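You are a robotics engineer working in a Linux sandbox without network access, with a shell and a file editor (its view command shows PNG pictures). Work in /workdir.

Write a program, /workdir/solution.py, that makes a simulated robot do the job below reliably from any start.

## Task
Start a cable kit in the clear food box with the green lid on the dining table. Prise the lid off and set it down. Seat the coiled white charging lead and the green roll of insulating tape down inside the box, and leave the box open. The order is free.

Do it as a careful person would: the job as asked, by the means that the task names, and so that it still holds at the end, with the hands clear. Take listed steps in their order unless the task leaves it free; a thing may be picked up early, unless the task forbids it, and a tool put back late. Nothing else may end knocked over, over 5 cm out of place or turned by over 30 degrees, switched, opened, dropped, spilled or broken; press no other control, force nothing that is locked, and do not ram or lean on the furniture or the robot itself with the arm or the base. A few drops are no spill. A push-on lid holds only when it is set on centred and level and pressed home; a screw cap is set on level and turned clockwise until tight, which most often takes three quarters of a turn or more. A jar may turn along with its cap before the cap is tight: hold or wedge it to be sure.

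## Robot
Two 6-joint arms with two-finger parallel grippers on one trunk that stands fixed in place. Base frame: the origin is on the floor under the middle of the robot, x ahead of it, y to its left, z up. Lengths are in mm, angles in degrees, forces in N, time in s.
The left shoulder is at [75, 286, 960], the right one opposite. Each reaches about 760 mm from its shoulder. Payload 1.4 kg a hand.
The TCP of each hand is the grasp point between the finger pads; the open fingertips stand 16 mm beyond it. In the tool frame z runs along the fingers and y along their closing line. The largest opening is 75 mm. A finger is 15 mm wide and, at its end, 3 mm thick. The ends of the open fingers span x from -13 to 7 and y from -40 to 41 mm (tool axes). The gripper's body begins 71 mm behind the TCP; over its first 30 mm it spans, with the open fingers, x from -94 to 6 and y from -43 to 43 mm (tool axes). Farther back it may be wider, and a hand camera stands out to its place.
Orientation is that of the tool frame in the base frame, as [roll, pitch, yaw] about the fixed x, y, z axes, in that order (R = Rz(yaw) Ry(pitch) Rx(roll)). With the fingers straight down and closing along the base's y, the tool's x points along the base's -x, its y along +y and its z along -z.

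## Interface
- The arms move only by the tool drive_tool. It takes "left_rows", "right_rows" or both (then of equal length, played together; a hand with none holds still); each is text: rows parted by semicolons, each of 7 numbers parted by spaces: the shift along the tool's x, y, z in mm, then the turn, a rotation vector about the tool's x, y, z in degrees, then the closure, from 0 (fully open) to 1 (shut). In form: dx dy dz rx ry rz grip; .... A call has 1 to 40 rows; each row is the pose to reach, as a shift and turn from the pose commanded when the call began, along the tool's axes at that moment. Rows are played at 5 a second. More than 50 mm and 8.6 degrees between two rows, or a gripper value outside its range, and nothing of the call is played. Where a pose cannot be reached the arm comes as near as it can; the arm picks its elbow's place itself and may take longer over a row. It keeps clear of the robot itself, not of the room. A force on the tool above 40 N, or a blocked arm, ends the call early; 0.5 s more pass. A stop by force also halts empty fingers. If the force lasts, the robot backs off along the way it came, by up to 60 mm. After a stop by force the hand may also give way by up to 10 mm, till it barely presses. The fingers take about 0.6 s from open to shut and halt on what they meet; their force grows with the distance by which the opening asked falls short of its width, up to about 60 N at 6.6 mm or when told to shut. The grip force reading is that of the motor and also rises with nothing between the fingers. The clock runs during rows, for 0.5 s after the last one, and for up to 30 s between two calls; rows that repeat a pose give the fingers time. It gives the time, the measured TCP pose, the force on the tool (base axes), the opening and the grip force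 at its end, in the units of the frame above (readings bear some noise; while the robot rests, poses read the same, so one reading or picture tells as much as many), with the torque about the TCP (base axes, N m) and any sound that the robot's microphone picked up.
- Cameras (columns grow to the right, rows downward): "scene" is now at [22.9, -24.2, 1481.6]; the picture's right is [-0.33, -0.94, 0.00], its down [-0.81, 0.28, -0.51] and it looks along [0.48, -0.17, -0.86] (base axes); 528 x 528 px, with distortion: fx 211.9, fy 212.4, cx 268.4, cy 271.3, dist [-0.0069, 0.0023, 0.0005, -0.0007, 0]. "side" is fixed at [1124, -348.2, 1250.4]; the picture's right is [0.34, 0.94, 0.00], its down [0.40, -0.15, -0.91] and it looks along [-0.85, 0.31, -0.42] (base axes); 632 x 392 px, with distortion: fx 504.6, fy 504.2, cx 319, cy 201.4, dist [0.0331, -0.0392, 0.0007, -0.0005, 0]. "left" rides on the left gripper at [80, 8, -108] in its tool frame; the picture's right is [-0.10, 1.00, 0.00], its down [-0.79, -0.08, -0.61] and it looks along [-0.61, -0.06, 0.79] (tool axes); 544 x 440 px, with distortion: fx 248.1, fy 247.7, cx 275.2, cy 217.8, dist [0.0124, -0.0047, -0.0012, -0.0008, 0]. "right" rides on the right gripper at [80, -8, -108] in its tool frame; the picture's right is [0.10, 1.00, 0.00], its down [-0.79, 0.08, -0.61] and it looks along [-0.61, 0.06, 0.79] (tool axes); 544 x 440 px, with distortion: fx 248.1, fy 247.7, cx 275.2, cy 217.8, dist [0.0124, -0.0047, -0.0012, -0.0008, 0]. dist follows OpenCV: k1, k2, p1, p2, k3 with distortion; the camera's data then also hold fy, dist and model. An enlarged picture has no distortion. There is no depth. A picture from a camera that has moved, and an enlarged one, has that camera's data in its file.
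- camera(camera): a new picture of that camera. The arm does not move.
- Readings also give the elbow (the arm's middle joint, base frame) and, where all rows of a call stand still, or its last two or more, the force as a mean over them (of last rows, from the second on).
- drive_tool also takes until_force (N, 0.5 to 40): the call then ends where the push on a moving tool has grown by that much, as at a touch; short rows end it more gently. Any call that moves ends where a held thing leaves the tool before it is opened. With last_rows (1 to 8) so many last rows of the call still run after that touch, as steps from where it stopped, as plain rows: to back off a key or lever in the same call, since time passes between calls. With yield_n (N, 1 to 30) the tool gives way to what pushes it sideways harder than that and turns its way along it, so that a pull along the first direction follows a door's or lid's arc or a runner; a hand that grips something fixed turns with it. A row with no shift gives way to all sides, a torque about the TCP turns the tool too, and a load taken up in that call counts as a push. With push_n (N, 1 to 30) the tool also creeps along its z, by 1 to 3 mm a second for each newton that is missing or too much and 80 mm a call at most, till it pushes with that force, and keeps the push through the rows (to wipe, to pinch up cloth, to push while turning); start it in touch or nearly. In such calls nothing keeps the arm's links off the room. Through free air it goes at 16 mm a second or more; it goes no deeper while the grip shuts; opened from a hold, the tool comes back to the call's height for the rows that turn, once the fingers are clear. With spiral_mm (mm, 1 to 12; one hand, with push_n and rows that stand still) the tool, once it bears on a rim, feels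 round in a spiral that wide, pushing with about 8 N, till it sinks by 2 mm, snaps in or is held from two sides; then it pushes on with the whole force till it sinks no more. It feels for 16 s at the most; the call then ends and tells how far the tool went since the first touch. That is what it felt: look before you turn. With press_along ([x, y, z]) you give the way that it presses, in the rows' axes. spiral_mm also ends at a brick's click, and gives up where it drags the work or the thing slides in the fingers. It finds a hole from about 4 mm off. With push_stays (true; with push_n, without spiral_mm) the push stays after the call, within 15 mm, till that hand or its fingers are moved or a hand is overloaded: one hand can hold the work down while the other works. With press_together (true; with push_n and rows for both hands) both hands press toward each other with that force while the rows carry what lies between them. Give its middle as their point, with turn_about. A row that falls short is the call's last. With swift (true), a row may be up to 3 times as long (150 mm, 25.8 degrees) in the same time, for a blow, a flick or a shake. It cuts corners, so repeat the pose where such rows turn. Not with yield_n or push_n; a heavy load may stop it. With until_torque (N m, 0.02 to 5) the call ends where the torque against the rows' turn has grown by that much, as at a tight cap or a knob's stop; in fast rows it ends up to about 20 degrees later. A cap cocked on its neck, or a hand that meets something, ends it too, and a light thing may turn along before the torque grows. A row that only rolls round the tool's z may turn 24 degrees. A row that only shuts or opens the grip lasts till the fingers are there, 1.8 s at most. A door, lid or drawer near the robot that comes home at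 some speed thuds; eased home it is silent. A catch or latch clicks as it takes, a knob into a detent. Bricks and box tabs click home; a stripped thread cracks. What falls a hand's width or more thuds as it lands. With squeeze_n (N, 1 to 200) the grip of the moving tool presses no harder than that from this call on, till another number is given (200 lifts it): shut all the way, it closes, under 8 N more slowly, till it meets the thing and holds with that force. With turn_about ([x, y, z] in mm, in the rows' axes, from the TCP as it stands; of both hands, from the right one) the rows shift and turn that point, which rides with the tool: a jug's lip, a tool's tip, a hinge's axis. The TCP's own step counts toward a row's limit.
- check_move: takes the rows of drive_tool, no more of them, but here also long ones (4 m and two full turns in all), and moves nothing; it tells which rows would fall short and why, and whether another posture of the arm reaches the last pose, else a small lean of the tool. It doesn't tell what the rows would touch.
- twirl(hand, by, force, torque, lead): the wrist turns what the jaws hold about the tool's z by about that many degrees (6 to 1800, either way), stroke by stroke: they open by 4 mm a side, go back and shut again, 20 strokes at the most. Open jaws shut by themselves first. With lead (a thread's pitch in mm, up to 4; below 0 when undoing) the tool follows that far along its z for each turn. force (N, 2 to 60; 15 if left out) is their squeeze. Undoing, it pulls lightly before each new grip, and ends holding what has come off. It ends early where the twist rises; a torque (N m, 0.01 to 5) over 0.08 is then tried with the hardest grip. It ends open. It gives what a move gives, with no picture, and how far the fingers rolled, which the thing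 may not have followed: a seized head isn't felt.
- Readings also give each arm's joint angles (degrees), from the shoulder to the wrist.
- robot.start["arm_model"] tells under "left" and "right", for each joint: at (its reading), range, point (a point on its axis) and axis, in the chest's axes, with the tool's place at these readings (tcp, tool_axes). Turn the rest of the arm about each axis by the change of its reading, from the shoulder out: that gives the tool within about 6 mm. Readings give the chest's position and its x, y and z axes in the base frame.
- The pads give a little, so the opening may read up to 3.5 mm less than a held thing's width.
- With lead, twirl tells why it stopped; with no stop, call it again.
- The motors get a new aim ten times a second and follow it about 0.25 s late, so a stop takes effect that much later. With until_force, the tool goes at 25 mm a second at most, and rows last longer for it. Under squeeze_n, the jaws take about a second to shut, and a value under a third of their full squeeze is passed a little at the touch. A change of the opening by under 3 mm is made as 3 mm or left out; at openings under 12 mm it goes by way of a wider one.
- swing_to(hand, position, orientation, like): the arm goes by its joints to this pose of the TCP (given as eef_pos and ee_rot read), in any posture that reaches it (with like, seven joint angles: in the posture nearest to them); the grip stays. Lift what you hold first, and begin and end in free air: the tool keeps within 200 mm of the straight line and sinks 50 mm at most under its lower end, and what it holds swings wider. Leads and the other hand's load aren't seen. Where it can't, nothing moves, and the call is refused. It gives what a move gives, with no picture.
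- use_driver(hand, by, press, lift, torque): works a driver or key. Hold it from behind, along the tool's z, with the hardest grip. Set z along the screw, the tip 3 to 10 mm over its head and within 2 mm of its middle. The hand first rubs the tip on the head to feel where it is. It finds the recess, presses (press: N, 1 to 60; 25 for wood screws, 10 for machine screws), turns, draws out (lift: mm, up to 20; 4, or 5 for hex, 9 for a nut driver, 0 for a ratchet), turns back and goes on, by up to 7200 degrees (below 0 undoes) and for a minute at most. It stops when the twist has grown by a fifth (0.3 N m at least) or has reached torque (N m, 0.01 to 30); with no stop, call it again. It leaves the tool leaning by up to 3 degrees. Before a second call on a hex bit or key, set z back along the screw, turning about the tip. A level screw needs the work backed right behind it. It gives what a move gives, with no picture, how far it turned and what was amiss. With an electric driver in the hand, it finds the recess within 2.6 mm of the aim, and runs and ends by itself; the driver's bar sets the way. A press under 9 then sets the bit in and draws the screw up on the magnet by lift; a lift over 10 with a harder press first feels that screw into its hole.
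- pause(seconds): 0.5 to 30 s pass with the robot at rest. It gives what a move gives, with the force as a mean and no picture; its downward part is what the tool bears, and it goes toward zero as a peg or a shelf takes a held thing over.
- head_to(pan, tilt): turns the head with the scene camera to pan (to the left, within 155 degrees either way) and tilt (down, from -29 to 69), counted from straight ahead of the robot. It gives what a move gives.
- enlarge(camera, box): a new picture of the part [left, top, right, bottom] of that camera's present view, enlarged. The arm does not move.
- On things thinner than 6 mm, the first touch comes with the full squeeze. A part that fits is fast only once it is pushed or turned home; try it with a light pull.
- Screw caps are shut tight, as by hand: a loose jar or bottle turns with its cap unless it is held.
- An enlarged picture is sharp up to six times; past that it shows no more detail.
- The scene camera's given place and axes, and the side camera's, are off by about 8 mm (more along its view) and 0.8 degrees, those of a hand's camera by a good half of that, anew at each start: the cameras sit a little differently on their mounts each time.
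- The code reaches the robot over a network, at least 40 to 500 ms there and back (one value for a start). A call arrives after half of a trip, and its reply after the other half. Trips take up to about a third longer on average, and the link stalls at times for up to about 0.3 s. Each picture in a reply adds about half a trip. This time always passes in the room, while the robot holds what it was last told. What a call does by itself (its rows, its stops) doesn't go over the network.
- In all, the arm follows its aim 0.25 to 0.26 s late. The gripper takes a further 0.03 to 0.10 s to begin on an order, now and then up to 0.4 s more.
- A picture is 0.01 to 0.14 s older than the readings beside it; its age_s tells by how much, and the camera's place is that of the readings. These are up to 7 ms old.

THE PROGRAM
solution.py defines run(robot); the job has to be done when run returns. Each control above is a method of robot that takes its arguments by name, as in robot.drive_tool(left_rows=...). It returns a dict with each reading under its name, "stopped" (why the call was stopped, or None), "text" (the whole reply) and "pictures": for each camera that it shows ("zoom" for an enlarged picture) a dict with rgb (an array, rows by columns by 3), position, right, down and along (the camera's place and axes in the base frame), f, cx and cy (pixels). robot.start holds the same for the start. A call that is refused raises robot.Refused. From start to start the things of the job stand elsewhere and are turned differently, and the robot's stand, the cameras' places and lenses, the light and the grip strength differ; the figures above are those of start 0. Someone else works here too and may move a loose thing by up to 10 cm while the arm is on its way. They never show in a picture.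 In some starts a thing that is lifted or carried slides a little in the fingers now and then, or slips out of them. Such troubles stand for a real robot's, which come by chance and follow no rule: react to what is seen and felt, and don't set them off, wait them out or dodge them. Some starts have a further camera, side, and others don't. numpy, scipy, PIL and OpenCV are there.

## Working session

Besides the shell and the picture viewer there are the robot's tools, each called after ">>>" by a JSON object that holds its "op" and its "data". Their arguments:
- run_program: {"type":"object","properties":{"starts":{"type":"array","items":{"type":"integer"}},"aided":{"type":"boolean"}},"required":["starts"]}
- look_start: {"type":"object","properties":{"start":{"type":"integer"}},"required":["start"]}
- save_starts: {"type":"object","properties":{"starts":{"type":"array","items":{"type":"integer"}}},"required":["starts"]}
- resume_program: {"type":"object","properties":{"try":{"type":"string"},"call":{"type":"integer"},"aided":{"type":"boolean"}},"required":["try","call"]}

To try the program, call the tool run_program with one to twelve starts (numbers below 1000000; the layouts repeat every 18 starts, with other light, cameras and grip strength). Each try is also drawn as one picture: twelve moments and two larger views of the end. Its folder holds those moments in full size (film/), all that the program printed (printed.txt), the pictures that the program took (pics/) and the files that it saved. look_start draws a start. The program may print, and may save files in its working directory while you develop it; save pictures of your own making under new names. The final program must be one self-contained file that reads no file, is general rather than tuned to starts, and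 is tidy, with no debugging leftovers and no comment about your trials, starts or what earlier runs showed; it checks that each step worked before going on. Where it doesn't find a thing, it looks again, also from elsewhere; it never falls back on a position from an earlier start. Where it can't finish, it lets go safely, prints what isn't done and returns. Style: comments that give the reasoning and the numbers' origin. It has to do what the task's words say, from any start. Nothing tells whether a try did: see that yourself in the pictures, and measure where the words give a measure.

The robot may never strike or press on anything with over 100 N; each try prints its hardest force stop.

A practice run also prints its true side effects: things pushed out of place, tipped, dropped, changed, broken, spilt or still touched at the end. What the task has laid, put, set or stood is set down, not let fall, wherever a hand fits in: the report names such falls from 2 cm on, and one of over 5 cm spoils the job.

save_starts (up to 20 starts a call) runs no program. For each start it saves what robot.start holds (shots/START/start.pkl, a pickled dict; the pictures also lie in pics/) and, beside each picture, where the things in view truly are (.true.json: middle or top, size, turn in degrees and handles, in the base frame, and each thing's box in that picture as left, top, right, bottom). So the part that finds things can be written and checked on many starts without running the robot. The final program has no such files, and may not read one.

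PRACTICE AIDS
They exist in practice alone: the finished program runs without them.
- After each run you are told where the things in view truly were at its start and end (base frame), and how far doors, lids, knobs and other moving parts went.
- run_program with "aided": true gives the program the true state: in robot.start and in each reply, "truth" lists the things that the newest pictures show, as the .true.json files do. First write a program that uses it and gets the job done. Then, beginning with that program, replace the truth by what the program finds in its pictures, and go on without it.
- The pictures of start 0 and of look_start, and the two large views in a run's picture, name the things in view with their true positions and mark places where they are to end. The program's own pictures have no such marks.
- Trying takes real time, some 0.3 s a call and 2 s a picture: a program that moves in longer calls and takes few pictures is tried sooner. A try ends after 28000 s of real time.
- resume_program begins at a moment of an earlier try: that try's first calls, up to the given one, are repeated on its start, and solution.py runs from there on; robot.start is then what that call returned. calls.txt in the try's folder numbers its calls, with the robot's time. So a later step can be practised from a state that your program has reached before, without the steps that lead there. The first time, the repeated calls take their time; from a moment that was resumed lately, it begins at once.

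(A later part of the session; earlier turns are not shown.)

```bash
cd /workdir/src; cat 40_calibration.py 45_room.py 48_scene.py 50_prise.py
```

```text
# ---------------------------------------------------------------- calibration

# The corner of a fingertip that its camera sees as the finger's apex, with the hand wide open.
APEX = np.array([4.0, 39.0, 16.0])
FINGER_BOX = [170, 120, 380, 290]  # the part of a hand's picture that holds both tips
# The looks at the lid: how far beside its middle they aim, and their heading, slope, distance and
# roll. They span the postures of the job, and keep the two hands 7 cm apart.
STANCES = ((35, 65, 28, 380, 0), (35, 55, 25, 290, 50), (35, 88, 38, 250, 0), (35, 55, 42, 340, 20),
           (60, 35, 45, 370, -15), (100, 8, 42, 280, 0))
WORK_MIDDLE = np.array([550.0, 0.0, 0.0])  # the middle of what both arms reach on a table


def finger_apexes(wide, shut, expected):
    """The pixels of the fingertips, from what changes between a wide and a shut hand."""
    a, b = (np.log(cv2.GaussianBlur(view.rgb.astype(np.float32), (0, 0), 1) + 20) for view in (wide, shut))
    # The exposure changes too: it is read off the background above the tips, where not burnt out.
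    background = np.maximum(a, b).max(2) < np.log(250)
    background[len(background) * 2 // 3:] = False
    exposure = np.median((a - b)[background], axis=0) if background.any() else 0
    changed = (np.linalg.norm(a - b - exposure, axis=2) > 0.45).astype(np.uint8)
    changed = cv2.morphologyEx(changed, cv2.MORPH_OPEN, np.ones((3, 3)))
    zoom, apexes = wide.focal / FINE, []
    for u, v in expected:
        left, top = int(max(u - 28 * zoom, 0)), int(max(v - 30 * zoom, 0))
        parts = blobs(changed[top:int(v + 30 * zoom), left:int(u + 28 * zoom)], 30)
        if not parts:
            return None
        rows, columns = np.nonzero(parts[0])
        apexes.append([left + columns[rows < rows.min() + 2 * zoom].mean(), top + rows.min()])
    return np.array(apexes)


def calibrate_mounts(body, arms):
    """Finds where each hand's camera truly sits from how it sees its own fingertips.
    Gives the arms for which the tips did not show clearly."""
    body.grip({arm: WIDEST for arm in arms})
    wide = {arm: body.look(arm, FINGER_BOX) for arm in arms}
    body.grip({arm: 0 for arm in arms})
    unsure = []
    for arm in arms:
        shut = body.look(arm, FINGER_BOX)
        tips = placed(arm.pose, APEX * [[1, -1, 1], [1, 0, 1], [1, 1, 1]])
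        arm.mount = np.zeros(3)
        found = finger_apexes(wide[arm], shut, shut.pixels(tips))
        if found is not None:
            fit = least_squares(lambda d: (shut.pixels(tips - arm.pose[1] @ d) - found).ravel(), np.zeros(3))
            # The stated error is about 5 mm, and a good fit misses by a pixel of the whole picture.
            if length(fit.x) < 22 and abs(fit.fun).max() < 1.5 * shut.focal / FINE:
                arm.mount = fit.x
                continue
        unsure.append(arm)
    body.grip({arm: WIDEST for arm in arms})
    return unsure


def viewing(arm, point, heading, slope, distance, roll=0):
    """The pose that shows a point to a hand's camera from that direction and distance, in the open
    part of the picture: 17 degrees from the tool's z, between the picture's edge and the fingers."""
    sight = aim(heading, slope, roll)
    axes = sight @ turn([0, 17, 0])
    return point - distance * sight[:, 2] - axes @ [80, 8 * arm.sign, -108], axes


def stand_back(body, arms=None):
    """Takes hands up and out to the sides, where they hide none of the table from the head."""
    arms = arms or body.arms
    height = body.table + 230
    low = {arm: (np.r_[arm.pose[0][:2], height - 60], arm.pose[1]) for arm in arms
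           if arm.pose[0][2] < height - 80}
    if low:
        body.go(low)
    body.go({arm: (np.array([340, 410 * arm.sign, height]), aim(-30 * arm.sign, 55)) for arm in arms}, 40)


def find_lid(body, whole, heights):
    """The level lid as the head sees it, its top at one of these heights: pose, rays and view."""
    rough = lid_in_plan(whole, WORK_MIDDLE, 520, np.mean(heights))
    if rough is None:
        return None
    view = body.look_closely(whole, rough[0], 130)
    # The distance is free in the fit, as the camera's place is least sure along its view.
    fit = fit_green(view, LID, rough, [30, 30, 30, 0.5, 0.5, 10])
    if fit is None:
        return None
    camera, (middle, _), rays = view.pose[0], *fit
    height = min(heights, key=lambda height: abs(height - middle[2]))
    middle = camera + (middle - camera) * (height - camera[2]) / (middle - camera)[2]
    return lying(*middle, yaw_of(fit[0])), rays, view


def adjust(body, lid, sightings):
    """Finds the joints' offsets, the head camera's error and the lid's true place together, so that
    all sightings of the level lid agree. Gives the lid and the worst sighting's misfit."""
    def apply(x):
        body.left.offset, body.right.offset, body.head_error = x[:6], x[6:12], x[12:18]
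        return lying(*(lid[0] + x[18:21]), yaw_of(lid) + x[21])

    def misfits(x):
        points = placed(apply(x), LID)
        return [outline_misfit(view.pose, points, rays[::3]) for view, rays in sightings]

    # The stated errors: some degrees at the wrists, 8 mm and 0.8 degrees for the head's camera.
    spread = np.array([1.5, 1.5, 1.5, 3, 3, 3] * 2 + [8, 8, 20] + [0.8] * 3 + [25, 25, 4, 3])
    # The joints' play moves whole outlines by a pixel or two, so each counts as a few points only.
    weights = [(0.5 if view.arm else 4.0) * np.sqrt(30 / len(rays)) for view, rays in sightings]
    fit = least_squares(lambda x: np.concatenate([w * d for w, d in zip(weights, misfits(x))] + [x / spread]),
                        np.zeros(22), x_scale=spread, max_nfev=25)
    worst = max(np.sqrt(np.mean(d ** 2)) for d in misfits(fit.x))
    return apply(fit.x), worst


def calibrate(body):
    """Each hand looks at the shut lid from several sides. Gives the lid's pose."""
    unsure = calibrate_mounts(body, body.arms)
    stand_back(body)
    for pitch in (85, 35):  # other backgrounds for the fingertips; failing these, the given place does
        if unsure:
            body.go({arm: (arm.pose[0], aim(-30 * arm.sign, pitch)) for arm in unsure})
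            unsure = calibrate_mounts(body, unsure)
            stand_back(body)
    for _ in range(3):
        seen = find_lid(body, body.look(), [body.table + SHUT_HEIGHT])
        if seen is None:
            raise Trouble("the green lid is nowhere to be seen")
        lid, rays, view = seen
        sightings = [(view, rays)]
        for aside, heading, slope, distance, roll in STANCES:
            body.go({arm: viewing(arm, lid[0] + [0, aside * arm.sign, 0], -heading * arm.sign, slope,
                                  distance, -roll * arm.sign) for arm in body.arms}, 40)
            for arm in body.arms:
                view = body.look(arm)
                fit = fit_green(view, LID, lid, [15] * 3 + [5] * 3, arm.pose[0])
                if fit:
                    sightings.append((view, fit[1]))
        lid, worst = adjust(body, lid, sightings)
        stand_back(body)
        # Outlines that cannot be made to agree mean that the box was moved in between.
        if worst < 4 and all(sum(view.arm is arm for view, _ in sightings) >= 4 for arm in body.arms):
            body.table = lid[0][2] - SHUT_HEIGHT
            return lid
        body.left.offset = body.right.offset = body.head_error = np.zeros(6)
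    raise Trouble("the hands' cameras do not agree on where the lid is")


# ---------------------------------------------------------------- room for the hands

def finger_points(gap):
    """Points on the fingers in tool axes. From a tip of 14 by 3 mm, a finger grows wider toward -x
    and thicker; the sizes are from pictures of the hands."""
    points = []
    for z in np.arange(16, -63, -6.0):
        edge = np.interp(-z, [-16, 15, 40, 48], [-7, -34, -62, -90])
        thick = np.interp(-z, [-16, 14, 64], [3, 7, 22])
        points += [(x, y * side, z) for x in np.linspace(edge, 7, 6)
                   for y in (gap / 2, gap / 2 + thick) for side in (1, -1)]
    return np.array(points)


def palm_points(arm):
    """Points on the rest of a hand in tool axes: the fingers' rail, the wrist and the camera."""
    rail = list(itertools.product(np.linspace(-94, 6, 8), np.linspace(-43, 43, 7), (-71, -86, -101)))
    wrist = [ring(33, 33, z, count=12) + [-44, 0, 0] for z in (-115, -140, -170, -200)]
    camera = np.array(list(itertools.product((-14, 0, 14), repeat=3))) + [80, 8 * arm.sign, -118]
    return np.concatenate([rail, *wrist, camera])


def hand_points(arm, gap):
    return np.r_[finger_points(gap), palm_points(arm)]


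def room_for(points, things):
    """How near points come to any of the things, which are given as {kind: pose}."""
    return min([kind.room(pose, points) for kind, pose in things.items()], default=np.inf)


def room_inside(box, points):
    """How near each set of points comes to the wall of the open box, on their way straight down."""
    local = within(box, points)
    out, depth = BOX.outside(local), -local[..., 2]
    # The wall is 2 mm thick and leans inward by 6 mm on its way down. A part of the hand may also
    # stay above the rim, or go down well outside.
    return np.max([-out - 2 - 0.09 * depth, -depth, out - 20], 0).min(-1)


# ---------------------------------------------------------------- what lies where

FLOOR = 4.0  # the box's floor over the table
ITEMS = COIL, TAPE  # in the order of packing: the wide grip on the lead needs the box empty


class Scene:
    """The poses of box, lid and items, as the head last saw them."""

    def __init__(self, body, lid):
        self.body = body
        self.poses = {LID_KIND: lid}
        self.covered, self.sealed = True, True
        # Colour does not tell the table from the wooden floor, so nothing is put nearer to the
        # robot than the box has shown the table to reach.
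        self.nearest = placed(lid, LID)[:, 0].min() - 20
        self.whole = None

    def survey(self):
        stand_back(self.body)
        self.whole = self.body.look()
        self.see_lid()
        if not self.covered:
            self.poses[BOX] = self.search(BOX)
        for kind in ITEMS:
            self.poses[kind] = self.search(kind)

    def see_lid(self):
        table = self.body.table
        seen = find_lid(self.body, self.whole, (table + SHUT_HEIGHT, table + LID_THICK))
        if seen is None:
            raise Trouble("the green lid is nowhere to be seen")
        lid = self.poses[LID_KIND] = seen[0]
        self.covered = lid[0][2] > table + 40
        if self.covered:
            self.poses[BOX] = lying(*lid[0][:2], table + BOX.height, yaw_of(lid))

    def search(self, kind):
        """Looks where a thing last was, then at whatever is like it on the table, then from the sides."""
        body, top = self.body, self.body.table + kind.height

        def places():
            if kind in self.poses:
                yield self.poses[kind][0], 120
            for _, rough in spot(self.whole, kind, WORK_MIDDLE + top * UP, 480):
                yield rough[0], 30

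        for place, reach in places():
            place = np.r_[place[:2], top]
            view = body.look_closely(self.whole, place, reach + 1.5 * kind.a)
            pose = locate(view, kind, place, reach)
            if pose is not None and kind in ITEMS and self.in_box(pose):
                pose = locate(view, kind, pose[0] + FLOOR * UP, 10) or pose
            if pose is not None:
                return pose
        middle = np.r_[self.poses[BOX][0][:2], top]
        for ahead, arm in itertools.product((40, -40), body.arms):
            body.go({arm: viewing(arm, middle + [ahead, 90 * arm.sign, 0], -50 * arm.sign, 60, 340)}, 40)
            pose = locate(body.look(arm), kind, middle + [0, 90 * arm.sign, 0], 260)
            stand_back(body, [arm])
            if pose is not None:
                return pose
        raise Trouble(f"the {kind.name} is nowhere to be seen")

    def in_box(self, pose):
        return not self.covered and BOX.outside(within(self.poses[BOX], pose[0])) < -15

    def holds(self, kind):
        return kind in self.poses and self.in_box(self.poses[kind])

    def others(self, *kinds):
        return {kind: pose for kind, pose in self.poses.items() if kind not in kinds}

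    def confirm_box(self):
        """Looks past the arms at the open box, just before a hand goes into it."""
        box = self.poses[BOX]
        view = self.body.look_closely(self.whole, box[0] - 35 * UP, 170)
        seen, share = fit_edges(view, BOX, box, [4, 4, 0.5, 0.3, 0.3, 4])
        if share < 0.4 or length(seen[0] - box[0]) > 5:
            raise Trouble("the box is not where it was seen")

    def bare(self, points):
        """Whether the table shows its wood under all these points. Sunlit wood is burnt out."""
        points = points * [1, 1, 0] + self.body.table * UP
        if points[:, 0].min() < self.nearest or not self.whole.shows(points).all():
            return False
        columns, rows = self.whole.pixels(points).astype(int).T
        r, g, b = self.whole.rgb[rows, columns].astype(float).T
        wood = (r > 0.6 * np.median(r)) & (g > 0.5 * r) & (g < 1.03 * r) & ((b < 0.85 * r) | (r > 235))
        for kind, pose in self.poses.items():  # known things are kept clear of by their poses
            outline = cv2.convexHull(self.whole.pixels(placed(pose, kind.shape)).astype(np.float32))
            wood[~wood] = [cv2.pointPolygonTest(outline, (float(u), float(v)), True) > -2
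                           for u, v in zip(columns[~wood], rows[~wood])]
        return wood.mean() > 0.97


# ---------------------------------------------------------------- prising the lid

# The box is too light to stay down when its lid is lifted, and too wide for a hand. So one hand,
# the spreader, sets its lower fingertip on the wall and its upper one under the lid's skirt, and
# opens. The other hand backs the lid from the far side, which gives the lower tip its friction.
# They work near a corner: there the clamp strains the seal too, and the skirt lifts more easily.
SKIRT = 5.0  # how far the lid stands out over the wall
SPREAD_GAP = 10.0  # the opening at which the spreader comes in
TIP_CORNER = np.array([7.0, 0.0, 16.0])  # the fingertips' corner on the camera's side
# The spreader's heading into the wall and its pitch. The lower tip grips only while the fingers
# meet the wall at about 45 degrees; the flatter slant has the hand's rail just clear of the table.
SLANTS = (51, 19), (56, 25)
LEAD = 7.5  # the lower tip is nearer by this angle, a little over the wall's taper, so it alone bears
PLACE = -0.46  # the upper tip's place in half lengths of the side: there the corner's bend begins
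BACKING_POINT = np.array([-20.0, 0.0, 1.0])  # on the fingers' slanted edges
BACKING_PITCH = 42.0  # sets these edges upright
# The clamp's force and the spreader's opening, step by step. An arm blocks from about 28 N on.
PRISING = [(4, 10), (8, 10)] + [(force, gap) for force in (12, 15, 19, 24) for gap in (10, 10, 17, 24)]


def facing(lid):
    """The lid's frame, turned by quarters till its x points ahead, and its half sizes along x and y."""
    quarters = round(yaw_of(lid) / 90)
    return (lid[0], lid[1] @ turn(UP * -90 * quarters)), *((LID_B, LID_A) if quarters % 2 else (LID_A, LID_B))


def edge_frame(lid, sign, place):
    """The frame on the left (+1) or right edge of the lid's top, with its x along the edge."""
    frame, a, b = facing(lid)
    y, y_before = b * (1 - abs(np.array([place, place - 0.1])) ** SQUARENESS) ** (1 / SQUARENESS)
    return chain(frame, lying(place * a, sign * y, 0, heading_of([0.1 * a, sign * (y - y_before)])))


def spreader_axes(sign, heading, pitch):
    """Tool axes at the left (+1) or right wall, rolled so that the lower tip leads."""
    z = aim(-heading * sign, pitch)[:, 2]
    inward = np.array([0, -sign, 0.0])
    across = inward - z * (z @ inward)
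    along_wall = unit(np.cross(z, across))
    along_wall *= -np.sign(along_wall[2])
    lean = np.arcsin(np.sin(np.radians(LEAD)) / length(across))
    down = along_wall * np.cos(lean) + unit(across) * np.sin(lean)
    return np.c_[np.cross(down * sign, z), down * sign, z]


def spreader_pose(arm, lid, slant, out=0, up=0):
    """The pose that has the upper fingertip at the wall, 2 mm under the skirt."""
    axes = spreader_axes(arm.sign, *slant)
    tip = np.array([0, arm.sign * (out - SKIRT), up - LID_THICK - 2])
    return chain(edge_frame(lid, arm.sign, PLACE),
                 (tip - axes @ (TIP_CORNER - [0, arm.sign * (SPREAD_GAP / 2 + 3), 0]), axes))


def backer_pose(arm, lid, out=0, up=0):
    """The pose that has both open fingers on the lid's edge, the outer one facing the spreader."""
    frame, a, b = facing(lid)
    axes = aim(-90 * arm.sign, BACKING_PITCH)
    edge = np.array([33 - 0.6 * a, arm.sign * (b + out), up - 3])
    return chain(frame, (edge - axes @ BACKING_POINT, axes))


def lid_from_hand(body, arm, lid):
    """The lid's pose as one hand sees it nearby, which takes out what calibration leaves over."""
    fit = fit_green(body.look(arm), LID, lid, [4] * 3 + [1.5] * 3, arm.pose[0])
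    if fit is None or length(fit[0][0] - lid[0]) > 20:
        raise Trouble("the lid is not where it was seen")
    return fit[0]


def spreading_ways(body, lid):
    """The hands, places and slants that are in reach, each with the points that the hand sweeps."""
    ways = {}
    for arm, slant in itertools.product(body.arms, SLANTS):
        poses = [spreader_pose(arm, lid, slant, out) for out in (0, 12, 25)]
        backer = body.other(arm)
        if arm.reaches(poses[0]) and backer.reaches(backer_pose(backer, lid)):
            ways[arm, slant] = np.concatenate([placed(pose, hand_points(arm, 26)) for pose in poses])
    return ways


def prise(body, lid, spreader, slant):
    """One go at the lid. True if the seal was heard to pop."""
    backer = body.other(spreader)
    seen = lid

    def stand(out, up=0):
        return {spreader: spreader_pose(spreader, seen, slant, out, up),
                backer: backer_pose(backer, lid, out, up)}

    spreader.gap_command, backer.gap_command = SPREAD_GAP, 66
    body.go(stand(50, 70), 40)
    for out, up in ((25, 25), (12, 0)):
        seen = lid_from_hand(body, spreader, seen)
        body.go(stand(out, up), 15, exact=True)
    seen = lid_from_hand(body, spreader, seen)
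    body.go(stand(2), 5, exact=True)
    touch, trim = stand(-1), {spreader: 0, backer: 0}
    inward = facing(lid)[0][1][:, 1] * -spreader.sign
    lower_tip = TIP_CORNER + [0, spreader.sign * (SPREAD_GAP / 2 + 3), 0]

    def clamp(push):
        # The spreader pushes square to the wall, which leans by 6 degrees. The backer bears higher
        # up, and leans down a little to keep the box from tipping.
        body.ease({spreader: spreader.pressing(touch[spreader], (inward + UP / 10) * push, lower_tip) + trim[spreader],
                   backer: backer.pressing(touch[backer], -(inward + UP / 5) * push, BACKING_POINT) + trim[backer]})

    body.sounds = ""
    try:
        for force, gap in PRISING:
            spreader.gap_command = gap
            clamp(force)
            if "pop" in body.sounds:
                break
            if gap == SPREAD_GAP:  # all but the give along the push is made up for
                for arm, (p, R) in touch.items():
                    trim[arm] = trim[arm] + arm.angles((p + inward * ((arm.pose[0] - p) @ inward), R)) - arm.q
    finally:
        if "pop" in body.sounds:  # lets the lid down on the rim again
            spreader.gap_command = SPREAD_GAP
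        body.ease({arm: arm.angles(pose) for arm, pose in stand(0, 2).items()}, rows=8)
        body.go(stand(20, 4), 6)
        body.go(stand(45, 50), 20)
    return "pop" in body.sounds
```

```bash
cd /workdir/src; cat 55_lid.py 60_items.py 70_run.py
```

```text
# ---------------------------------------------------------------- moving the lid

# The loose lid is pinched where it stands out over the wall, with the hand nearly level.
PINCH_GAP = 26.0
PINCH_PITCH = 5.0
LID_LIFT = 55.0  # the far edge hangs about 15 mm low, and has to pass the rim even if the arm sags
LAYING_PITCH = 15.0  # keeps the hand's rail off the table while the lid's far edge is on it


def pinch_pose(arm, lid, heading, out=0, up=0):
    """The pose with the lid's edge between the fingers. The lower tip goes 2 mm beyond the wall:
    the box yields, and so the finger is surely as far under the skirt as it can be."""
    frame, _, half = facing(lid)
    axes = aim(-heading * arm.sign, PINCH_PITCH, -90 * arm.sign)
    tip = np.array([-half * np.cos(np.radians(heading)), arm.sign * (half - SKIRT - 2 + out), up - LID_THICK / 2])
    return chain(frame, (tip - axes @ [0, 0, 16], axes))


def laying_pose(arm, held, place, heading, table):
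    """The pose that has the held lid's middle over a place and its far edge on the table."""
    axes = aim(heading, LAYING_PITCH, -90 * arm.sign)
    lid = chain((np.zeros(3), axes), held)
    return np.r_[place[:2] - lid[0][:2], table - placed(lid, LID)[:, 2].min()], axes


def laying_place(scene, arm, held):
    """The nearest bare place for the lid and the heading for the hand, with a cost; or None."""
    body, box, things = scene.body, scene.poses[BOX], scene.others(BOX, LID_KIND)
    places = []
    for ahead, aside, heading in itertools.product(range(-20, 241, 20), range(0, 381, 20), (80, 60, 40)):
        place = box[0] + [ahead, aside * arm.sign, 0]
        places.append((np.hypot(ahead, aside) + (80 - heading), place, -heading * arm.sign))
    hand = hand_points(arm, 36)
    for cost, place, heading in sorted(places, key=lambda place: place[0]):
        pose = laying_pose(arm, held, place, heading, body.table)
        outline = placed(chain(pose, held), LID[::3]) * [1, 1, 0] + UP * body.table
        flat = lying(*place[:2], 0, yaw_of(chain(pose, held)))
        if any(LID_KIND.outside(within(flat, thing[0])) < 0 for thing in things.values()):
            continue
        back = pose[0] - 30 * level(heading) - 16 * UP, pose[1]
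        if (room_for(outline, {BOX: box}) > 25 and room_for(outline, things) > 35
                and room_for(np.r_[placed(pose, hand), placed(back, hand)], {BOX: box, **things}) > 12
                and scene.bare(placed(flat, np.r_[LID[:72:2] * 1.3, LID[:72:4] * 0.7]))
                and arm.reaches(pose) and arm.reaches(back)):
            return cost, place, heading
    return None


def held_lid(body, arm, expected):
    """The lid's pose in the hand, as its camera sees it; in doubt, the pose last seen."""
    if arm.gap < 3:
        raise Trouble("the lid is not in the hand")
    fit = fit_green(body.look(arm), LID, chain(arm.pose, expected), [4] * 3 + [6] * 3, arm.pose[0])
    return (within(arm.pose, fit[0][0]), arm.pose[1].T @ fit[0][1]) if fit else expected


def lay_lid(body, arm, held, place, heading):
    """Carries the lid level to a place and lays it down, its far edge first."""
    pose = laying_pose(arm, held, place, heading, body.table)
    axes = aim(heading, PINCH_PITCH, -90 * arm.sign)
    height = BOX.height + 3 * STICKING - placed(chain((np.zeros(3), axes), held), LID)[:, 2].min()
    if arm.pose[0][2] < body.table + height - STICKING:
        body.rise(arm, height, 8)
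    body.go({arm: (np.r_[pose[0][:2], body.table + height], axes)}, 15)
    body.go({arm: (pose[0] + 20 * UP, pose[1])}, 12)
    held = held_lid(body, arm, held)
    pose = laying_pose(arm, held, place, heading, body.table - 1)
    body.creep(arm, pose, 4)
    # The near edge sinks with the lower finger, till that is just over the table.
    spare = placed(pose, hand_points(arm, 36))[:, 2].min() - body.table - 4
    for gap in (18, 27, 36):
        arm.gap_command = gap
        body.creep(arm, (pose[0] - UP * spare * (gap - 9) / 27, pose[1]), 3)
    body.shift(arm, -25 * level(heading))


def take_lid_off(scene):
    body, lid, things = scene.body, scene.poses[LID_KIND], scene.others(BOX, LID_KIND)
    plans = []
    for arm in body.arms:
        heading = next((h for h in (90, 86, 82, 78, 74) if all(
            arm.reaches(pinch_pose(arm, lid, h, out, up)) for out, up in ((0, 0), (30, 0), (0, LID_LIFT)))), None)
        if heading:
            pose = pinch_pose(arm, lid, heading)
            flat = pose[0], aim(-heading * arm.sign, 0, -90 * arm.sign)  # the lid lines up with the pads
            held = within(flat, lid[0]), flat[1].T @ lid[1]
            laying = laying_place(scene, arm, held)
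            room = room_for(placed(pinch_pose(arm, lid, heading, 15), hand_points(arm, PINCH_GAP)), things)
            if laying:
                plans.append((laying[0] + 10 * (90 - heading) - 10 * min(room, 15), arm, heading, held, laying[1:]))
    if not plans:
        raise Trouble("there is no room for the lid")
    _, arm, heading, held, laying = min(plans, key=lambda plan: plan[0])
    arm.gap_command = PINCH_GAP
    body.go({arm: pinch_pose(arm, lid, heading, 50, 60)})
    for out, up in ((30, 25), (14, 0)):
        lid = lid_from_hand(body, arm, lid)
        body.go({arm: pinch_pose(arm, lid, heading, out, up)}, 15, exact=True)
    lid = lid_from_hand(body, arm, lid)
    body.go({arm: pinch_pose(arm, lid, heading)}, 4, exact=True)
    body.grip({arm: 0})
    try:
        if arm.gap >= 3:
            body.go({arm: pinch_pose(arm, lid, heading, 2, LID_LIFT)}, 6)
        lay_lid(body, arm, held_lid(body, arm, held), *laying)
    except Trouble:
        if arm.gap < 3 or arm.gap_command:
            body.grip({arm: PINCH_GAP})
        else:  # still in the hand: back onto the box
            body.rise(arm, SHUT_HEIGHT + LID_LIFT, 8)
            for up in (LID_LIFT, 2):
                body.go({arm: pinch_pose(arm, lid, heading, 2, up)}, 8)
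            body.grip({arm: PINCH_GAP})
        body.shift(arm, -30 * level(heading_of(arm.pose[1][:, 2])))
        raise


# ---------------------------------------------------------------- moving the items

# The lead is gripped from outside across its narrow side. The tape is gripped by its wall, with one
# finger in the hole: that keeps the hand slim enough for the corner that the lead leaves free.
OPENING = {COIL: WIDEST, TAPE: 34.0}
HELD_WIDTH = {COIL: 66.0, TAPE: 15.0}
ASIDE = {COIL: 0.0, TAPE: 22.0}  # from the middle between the fingers to the item's middle
HEADINGS = range(-105, 106, 15)
PITCHES = 68, 60, 52, 44, 36  # the steeper, the more room in the box; the flatter, the more reach
CARRYING = BOX.height + 22  # how far an item is lifted
CLEAR = 7.0  # what calibration and friction leave over is about 4 mm

# A way to set an item into the box. It passes the rim at `entry`, well clear of the walls, and lower
# down moves over to `place`, snug at a wall: if it meets the wall, the light box just gives way.
Seat = collections.namedtuple("Seat", "worth arm entry place heading pitch aside")


def grip_pose(kind, place, heading, pitch, aside, up=0):
    """The pose at an item with its top at a place, which has the fingertips 5 mm over the ground."""
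    axes = aim(heading, pitch)
    return place + up * UP - axes @ [-4.5, aside, 25 - kind.height], axes


def awkwardness(arm, place, heading):
    """How far a heading lies from the arm's own, in degrees."""
    return abs(heading - heading_of(place - arm.points[0]))


def hand_fits(scene, arm, kind, pose, gap):
    """Whether a hand reaches a pose at an item and can come straight down to it."""
    points, box = placed(pose, hand_points(arm, gap)), scene.poses[BOX]
    if scene.in_box(pose):
        room = min(room_inside(box, points), room_for(points, scene.others(kind, BOX)))
    else:
        room = room_for(points, scene.others(kind))
    return room > CLEAR and arm.reaches(pose) and arm.reaches((pose[0] + 30 * UP, pose[1]))


def picking_heading(scene, arm, kind, pose, pitch, aside, toward):
    """The heading at which an item can be gripped and then turned to another heading, or None."""
    if kind is COIL:
        headings = [wrapped(yaw_of(pose) + half) + slant for slant in (0, 12, -12) for half in (0, 180)]
    else:
        headings = sorted(HEADINGS, key=lambda h: awkwardness(arm, pose[0], h) + abs(h - toward))
    return next((h for h in headings if abs(h) < 115 and abs(h - toward) < 160 and hand_fits(
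        scene, arm, kind, grip_pose(kind, pose[0], h, pitch, aside), OPENING[kind])), None)


def seats(scene, kind, under=None):
    """The seats for an item on the box's floor, or else on the item `under`, the best first. A seat
    is worth as much as it leaves room, between the items and for passing the rim."""
    box = scene.poses[BOX]
    other, = set(ITEMS) - {kind}
    beside = {thing: pose for thing, pose in scene.others(kind, BOX).items() if not scene.holds(thing)}
    top = kind.height + FLOOR - BOX.height + (under.height if under else 0)
    grid = placed(box, [(x, y, top) for x in range(-50, 51, 2) for y in range(-28, 29, 2)])
    corners = sorted(placed(box, list(itertools.product((-48, 48), (-24, 24), [top]))), key=lambda p: p[0])

    def gaps(places, own):
        if under:
            return 12 - np.linalg.norm((places - scene.poses[under][0])[:, :2], axis=1)
        if scene.holds(other):
            return other.room(scene.poses[other], places[:, None] + own)
        # The item still to come goes into a near corner, where the arms reach down most steeply.
        return np.max([np.linalg.norm(places[:, None] + own - corner, axis=2).min(1) - other.b
                       for corner in corners[:2]], 0)

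    ways = []
    for heading in HEADINGS:
        own = placed(lying(0, 0, 0, heading), kind.shape[::3])
        places = grid[(room_inside(box, grid[:, None] + own) > 0) & (gaps(grid, own) > 2)]
        for pitch, aside in itertools.product(PITCHES if len(places) else (), {ASIDE[kind], -ASIDE[kind]}):
            hand = placed(grip_pose(kind, 0, heading, pitch, aside), hand_points(scene.body.left, HELD_WIDTH[kind] + 8))
            hand = hand[hand[:, 2] + top < 5]
            room = gaps(places, own)
            if scene.holds(other) and not under:
                room = np.minimum(room, gaps(places, hand[hand[:, 2] < 12]))
            room[room_inside(box, places[:, None] + hand) < 0] = 0
            place = places[room.argmax()]
            if room.max() <= 2 or room_for(place + hand, beside) < CLEAR:
                continue
            inward = -np.sign(within(box, place)) * list(itertools.product(range(0, 21, 4), (0, 4, 8, 12), [0]))
            entries = place + inward @ box[1].T
            passing = np.minimum(room_inside(box, entries[:, None] + own * [1, 1, 0] - (top + 15) * UP),
                                 room_inside(box, entries[:, None] + hand) + 4).clip(max=11)
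            best = np.argmax(passing - np.linalg.norm(inward, axis=1) / 10)
            worth = min(room.max(), 16) + passing[best] + pitch / 8
            ways += [Seat(worth - awkwardness(arm, place, heading) / 60, arm, entries[best], place, heading, pitch, aside)
                     for arm in scene.body.arms if arm.reaches(grip_pose(kind, place, heading, pitch, aside))]
    return sorted(ways, key=lambda seat: -seat.worth)


def packing_way(scene, kind, pose, ways):
    """The best of the good seats that the item can be picked up for, with the heading and pitch of
    that. Pitches 8 degrees apart still do: the item's high edge then settles by a centimetre."""
    tried = set()
    choices = [(seat.worth - 3 * flatter, seat, seat.pitch - 8 * flatter) for seat in ways for flatter in (0, 1)]
    for worth, seat, pitch in sorted(choices, key=lambda choice: -choice[0]):
        key = seat.arm, pitch, seat.aside, seat.heading > 0
        if worth > ways[0].worth - 8 and key not in tried:
            tried.add(key)
            heading = picking_heading(scene, seat.arm, kind, pose, pitch, seat.aside, seat.heading)
            if heading is not None:
                return seat, heading, pitch
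    return None


def close_in(scene, arm, kind, heading, pitch, aside):
    """Brings a hand to just over an item, by its own camera. Gives the item's pose."""
    body, pose = scene.body, scene.poses[kind]
    body.go({arm: grip_pose(kind, pose[0], heading, pitch, aside, CARRYING + 25)}, 40)
    for up in (70, kind.height + 12, kind.height + 6):
        body.creep(arm, grip_pose(kind, pose[0], heading, pitch, aside, up), 12)
        seen = locate(body.look(arm), kind, pose[0], 20, [yaw_of(pose)])
        if seen is None or length(seen[0] - pose[0]) > 18:
            raise Trouble(f"the {kind.name} is not where it was seen")
        pose = seen
    return pose


def has_hold(arm, kind):
    return abs(arm.gap - HELD_WIDTH[kind]) < 7


def held_item(body, arm, kind, expected):
    """An item's pose in the hand, in which it may have slid. Where its outline does not stand out
    from what is behind it, the pose last seen is kept."""
    if not has_hold(arm, kind):
        raise Trouble(f"the {kind.name} is not in the hand")
    pose, share = fit_edges(body.look(arm), kind, chain(arm.pose, expected), [3, 3, 3, 4, 4, 6])
    return (within(arm.pose, pose[0]), arm.pose[1].T @ pose[1]) if share > 0.65 else expected


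def setting_pose(kind, held, axes, place, up):
    """The pose with these axes that has a held item that far over where its top is at a place."""
    points = placed(chain((np.zeros(3), axes), held), kind.shape)
    return place + up * UP - np.r_[points[:, :2].mean(0), points[:, 2].min() + kind.height], axes


def let_go(body, arm, kind):
    """Opens just enough and draws the hand straight up."""
    body.grip({arm: min(HELD_WIDTH[kind] + 9, WIDEST)})
    body.shift(arm, 30 * UP)
    body.rise(arm, CARRYING + 35)


def lower_into_box(scene, kind, seat, held):
    body, arm, axes = scene.body, seat.arm, aim(seat.heading, seat.pitch)
    ground = seat.place[2] - kind.height - body.table
    body.go({arm: setting_pose(kind, held, axes, seat.entry, CARRYING - ground)}, 20)
    held = held_item(body, arm, kind, held)
    scene.confirm_box()
    for place, height in ((seat.entry, BOX.height + 8), (seat.entry, 45), (seat.place, 36)):
        if body.creep(arm, setting_pose(kind, held, axes, place, height - ground), 8) > 14:
            raise Trouble(f"the {kind.name} does not pass the box's rim")
        if not has_hold(arm, kind):
            raise Trouble(f"the {kind.name} is not in the hand")
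    # An item that comes to rest on the other one stays 2 cm short. It is then tried a little farther.
    for farther in (0, 7):
        place = seat.place + farther * level(heading_of(seat.place - scene.poses[BOX][0]))
        if farther:
            body.creep(arm, setting_pose(kind, held, axes, place, 36 - ground))
        if body.creep(arm, setting_pose(kind, held, axes, place, -2), 4) < 14:
            return
    raise NoSeat(f"the {kind.name} does not go down into its seat")


def pack(scene, kind, seat, heading, pitch):
    """Picks an item up at that heading and pitch, and sets it into the box."""
    body, arm = scene.body, seat.arm
    arm.gap_command = OPENING[kind]
    pose = close_in(scene, arm, kind, heading, pitch, seat.aside)
    over, grip = (grip_pose(kind, pose[0], heading, pitch, seat.aside, up) for up in (kind.height + 2, 0))
    body.creep(arm, over)
    if body.creep(arm, grip) > 7:
        raise Trouble(f"a finger came down on the {kind.name}")
    held = within(arm.pose, pose[0]), arm.pose[1].T @ pose[1]
    body.grip({arm: 0}, 40)
    try:
        if has_hold(arm, kind):
            body.go({arm: (grip[0] + 25 * UP, grip[1])}, 8)
        held = held_item(body, arm, kind, held)
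        body.go({arm: (grip[0] + CARRYING * UP, grip[1])}, 15)
        lower_into_box(scene, kind, seat, held)
        scene.poses[kind] = lying(*seat.place, seat.heading)
    except Trouble:
        if has_hold(arm, kind):  # back to where it lay, which is known to be free
            body.rise(arm, CARRYING + kind.height)
            body.go({arm: (grip[0] + CARRYING * UP, grip[1])}, 20)
            for up in (20, -2):
                body.creep(arm, setting_pose(kind, held, grip[1], pose[0], up), 8)
        raise
    finally:
        let_go(body, arm, kind)


def sliding_way(scene, kind, goal):
    """The arm, heading and pitch with which shut fingers can draw an item to a place, or None."""
    start = scene.poses[kind][0]
    ways = itertools.product(scene.body.arms, HEADINGS, PITCHES)
    for arm, heading, pitch in sorted(ways, key=lambda way: awkwardness(way[0], start, way[1]) + abs(
            way[2] - 64) + length(start - way[0].points[0]) / 4):
        if all(hand_fits(scene, arm, kind, grip_pose(kind, place, heading, pitch, 0), 0)
               for place in np.linspace(start, goal, 4)):
            return arm, heading, pitch
    return None


def slide(scene, kind, goal, arm, heading, pitch):
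    """Sets shut fingers into the middle of an item, where they catch or bear on it, and draws it."""
    body = scene.body
    arm.gap_command = 0
    start = close_in(scene, arm, kind, heading, pitch, 0)[0]
    body.creep(arm, grip_pose(kind, start, heading, pitch, 0, kind.height - 13))
    bearing, axes = arm.pose_at(arm.command)  # the command's lead keeps the fingers down
    body.go({arm: (bearing + (goal - start) * [1, 1, 0], axes)}, 8)
    body.shift(arm, 30 * UP)
    body.rise(arm, CARRYING + 35)
    scene.poses[kind] = goal, scene.poses[kind][1]


def move_aside(scene, kind, suits):
    """Slides an item over the table to the nearest pose that suits."""
    start, axes = scene.poses[kind]
    others, outline = scene.others(kind), kind.shape[::4] @ axes.T
    least = min(room_for(start + outline, others) - 1, 12)
    for shift in sorted(itertools.product(range(-240, 241, 20), repeat=2), key=length)[1:]:
        # It is drawn 15 mm farther than it has to, as it lags behind the fingers.
        enough, goal = (start + np.r_[shift, 0] * (1 + more / length(shift)) for more in (0, 15))
        if (room_for(goal + outline, others) > 20
                and all(room_for(place + outline, others) > least for place in np.linspace(start, goal, 12))
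                and scene.bare(goal + outline * 1.3) and suits((enough, axes)) and suits((goal, axes))):
            way = sliding_way(scene, kind, goal)
            if way:
                return slide(scene, kind, goal, *way)
    raise Trouble(f"there is no room to move the {kind.name}")


def work_on_item(scene, kind, tries):
    """The next step toward having an item in the box."""
    other, = set(ITEMS) - {kind}
    ways = seats(scene, kind)
    if scene.holds(other) and (not ways or tries[kind] >= 2):
        # The first item lies in the way. It is seated anew, and failing that the second goes on top.
        again = not tries["reseat"] and packing_way(scene, other, scene.poses[other], seats(scene, other))
        if again:
            tries["reseat"], tries[kind] = 1, 0
            return pack(scene, other, *again)
        ways = seats(scene, kind, other)
    if not ways:
        raise Trouble(f"no hand reaches into the box with the {kind.name}")
    # A way that has failed more than once gives place to others.
    ways = sorted((seat._replace(worth=seat.worth - 4 * max(tries[kind, seat.arm, seat.heading] - 1, 0))
                   for seat in ways), key=lambda seat: -seat.worth)
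    plan = packing_way(scene, kind, scene.poses[kind], ways)
    if not plan:
        return move_aside(scene, kind, lambda pose: packing_way(scene, kind, pose, ways))
    tries[kind, plan[0].arm, plan[0].heading] += 1
    try:
        pack(scene, kind, *plan)
    except NoSeat:
        tries[kind] += 1
        raise


# ---------------------------------------------------------------- the job

MOST_STEPS = 24  # five steps do it if all goes well
MOST_REPEATS = 6  # of one and the same trouble


def work_on_seal(scene, tries):
    """Prises the lid, or first slides away what lies in the spreader's way."""
    body, lid = scene.body, scene.poses[LID_KIND]
    items = scene.others(BOX, LID_KIND)
    ways = spreading_ways(body, lid)
    if not ways:
        raise Trouble("the box is out of reach")
    # A way that has failed gives place to the next, and the flatter slant is the surer one.
    way = min(ways, key=lambda way: 3 * tries[way] + SLANTS.index(way[1]) + 2 * (room_for(ways[way], items) < 10))
    for kind, pose in items.items():
        if kind.room(pose, ways[way]) < 10:
            return move_aside(scene, kind, lambda pose: kind.room(pose, ways[way]) > 15)
    tries[way] += 1
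    if not prise(body, lid, *way):
        raise Trouble("the lid's seal has not given")
    scene.sealed = False


def left_to_do(scene):
    jobs = ["take the lid off"] if scene is None or scene.covered else []
    return jobs + [f"seat the {kind.name}" for kind in ITEMS if scene is None or not scene.holds(kind)]


def run(robot):
    body, scene, tries = Body(robot), None, collections.Counter()
    for _ in range(MOST_STEPS):
        try:
            if scene is None:
                scene = Scene(body, calibrate(body))
            # Every step begins with a new look, which is also the check of the step before it.
            scene.survey()
            if not left_to_do(scene):
                print("The lid is off, and the lead and the tape lie in the open box.")
                return
            if not scene.covered:
                work_on_item(scene, next(kind for kind in ITEMS if not scene.holds(kind)), tries)
            elif scene.sealed:
                work_on_seal(scene, tries)
            else:
                take_lid_off(scene)
        except (Trouble, robot.Refused) as trouble:
            print(f"Trouble: {trouble}.")
            tries[str(trouble)] += 1
            if tries[str(trouble)] == MOST_REPEATS:
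                break
    print("Not done:", ", ".join(left_to_do(scene)))
```

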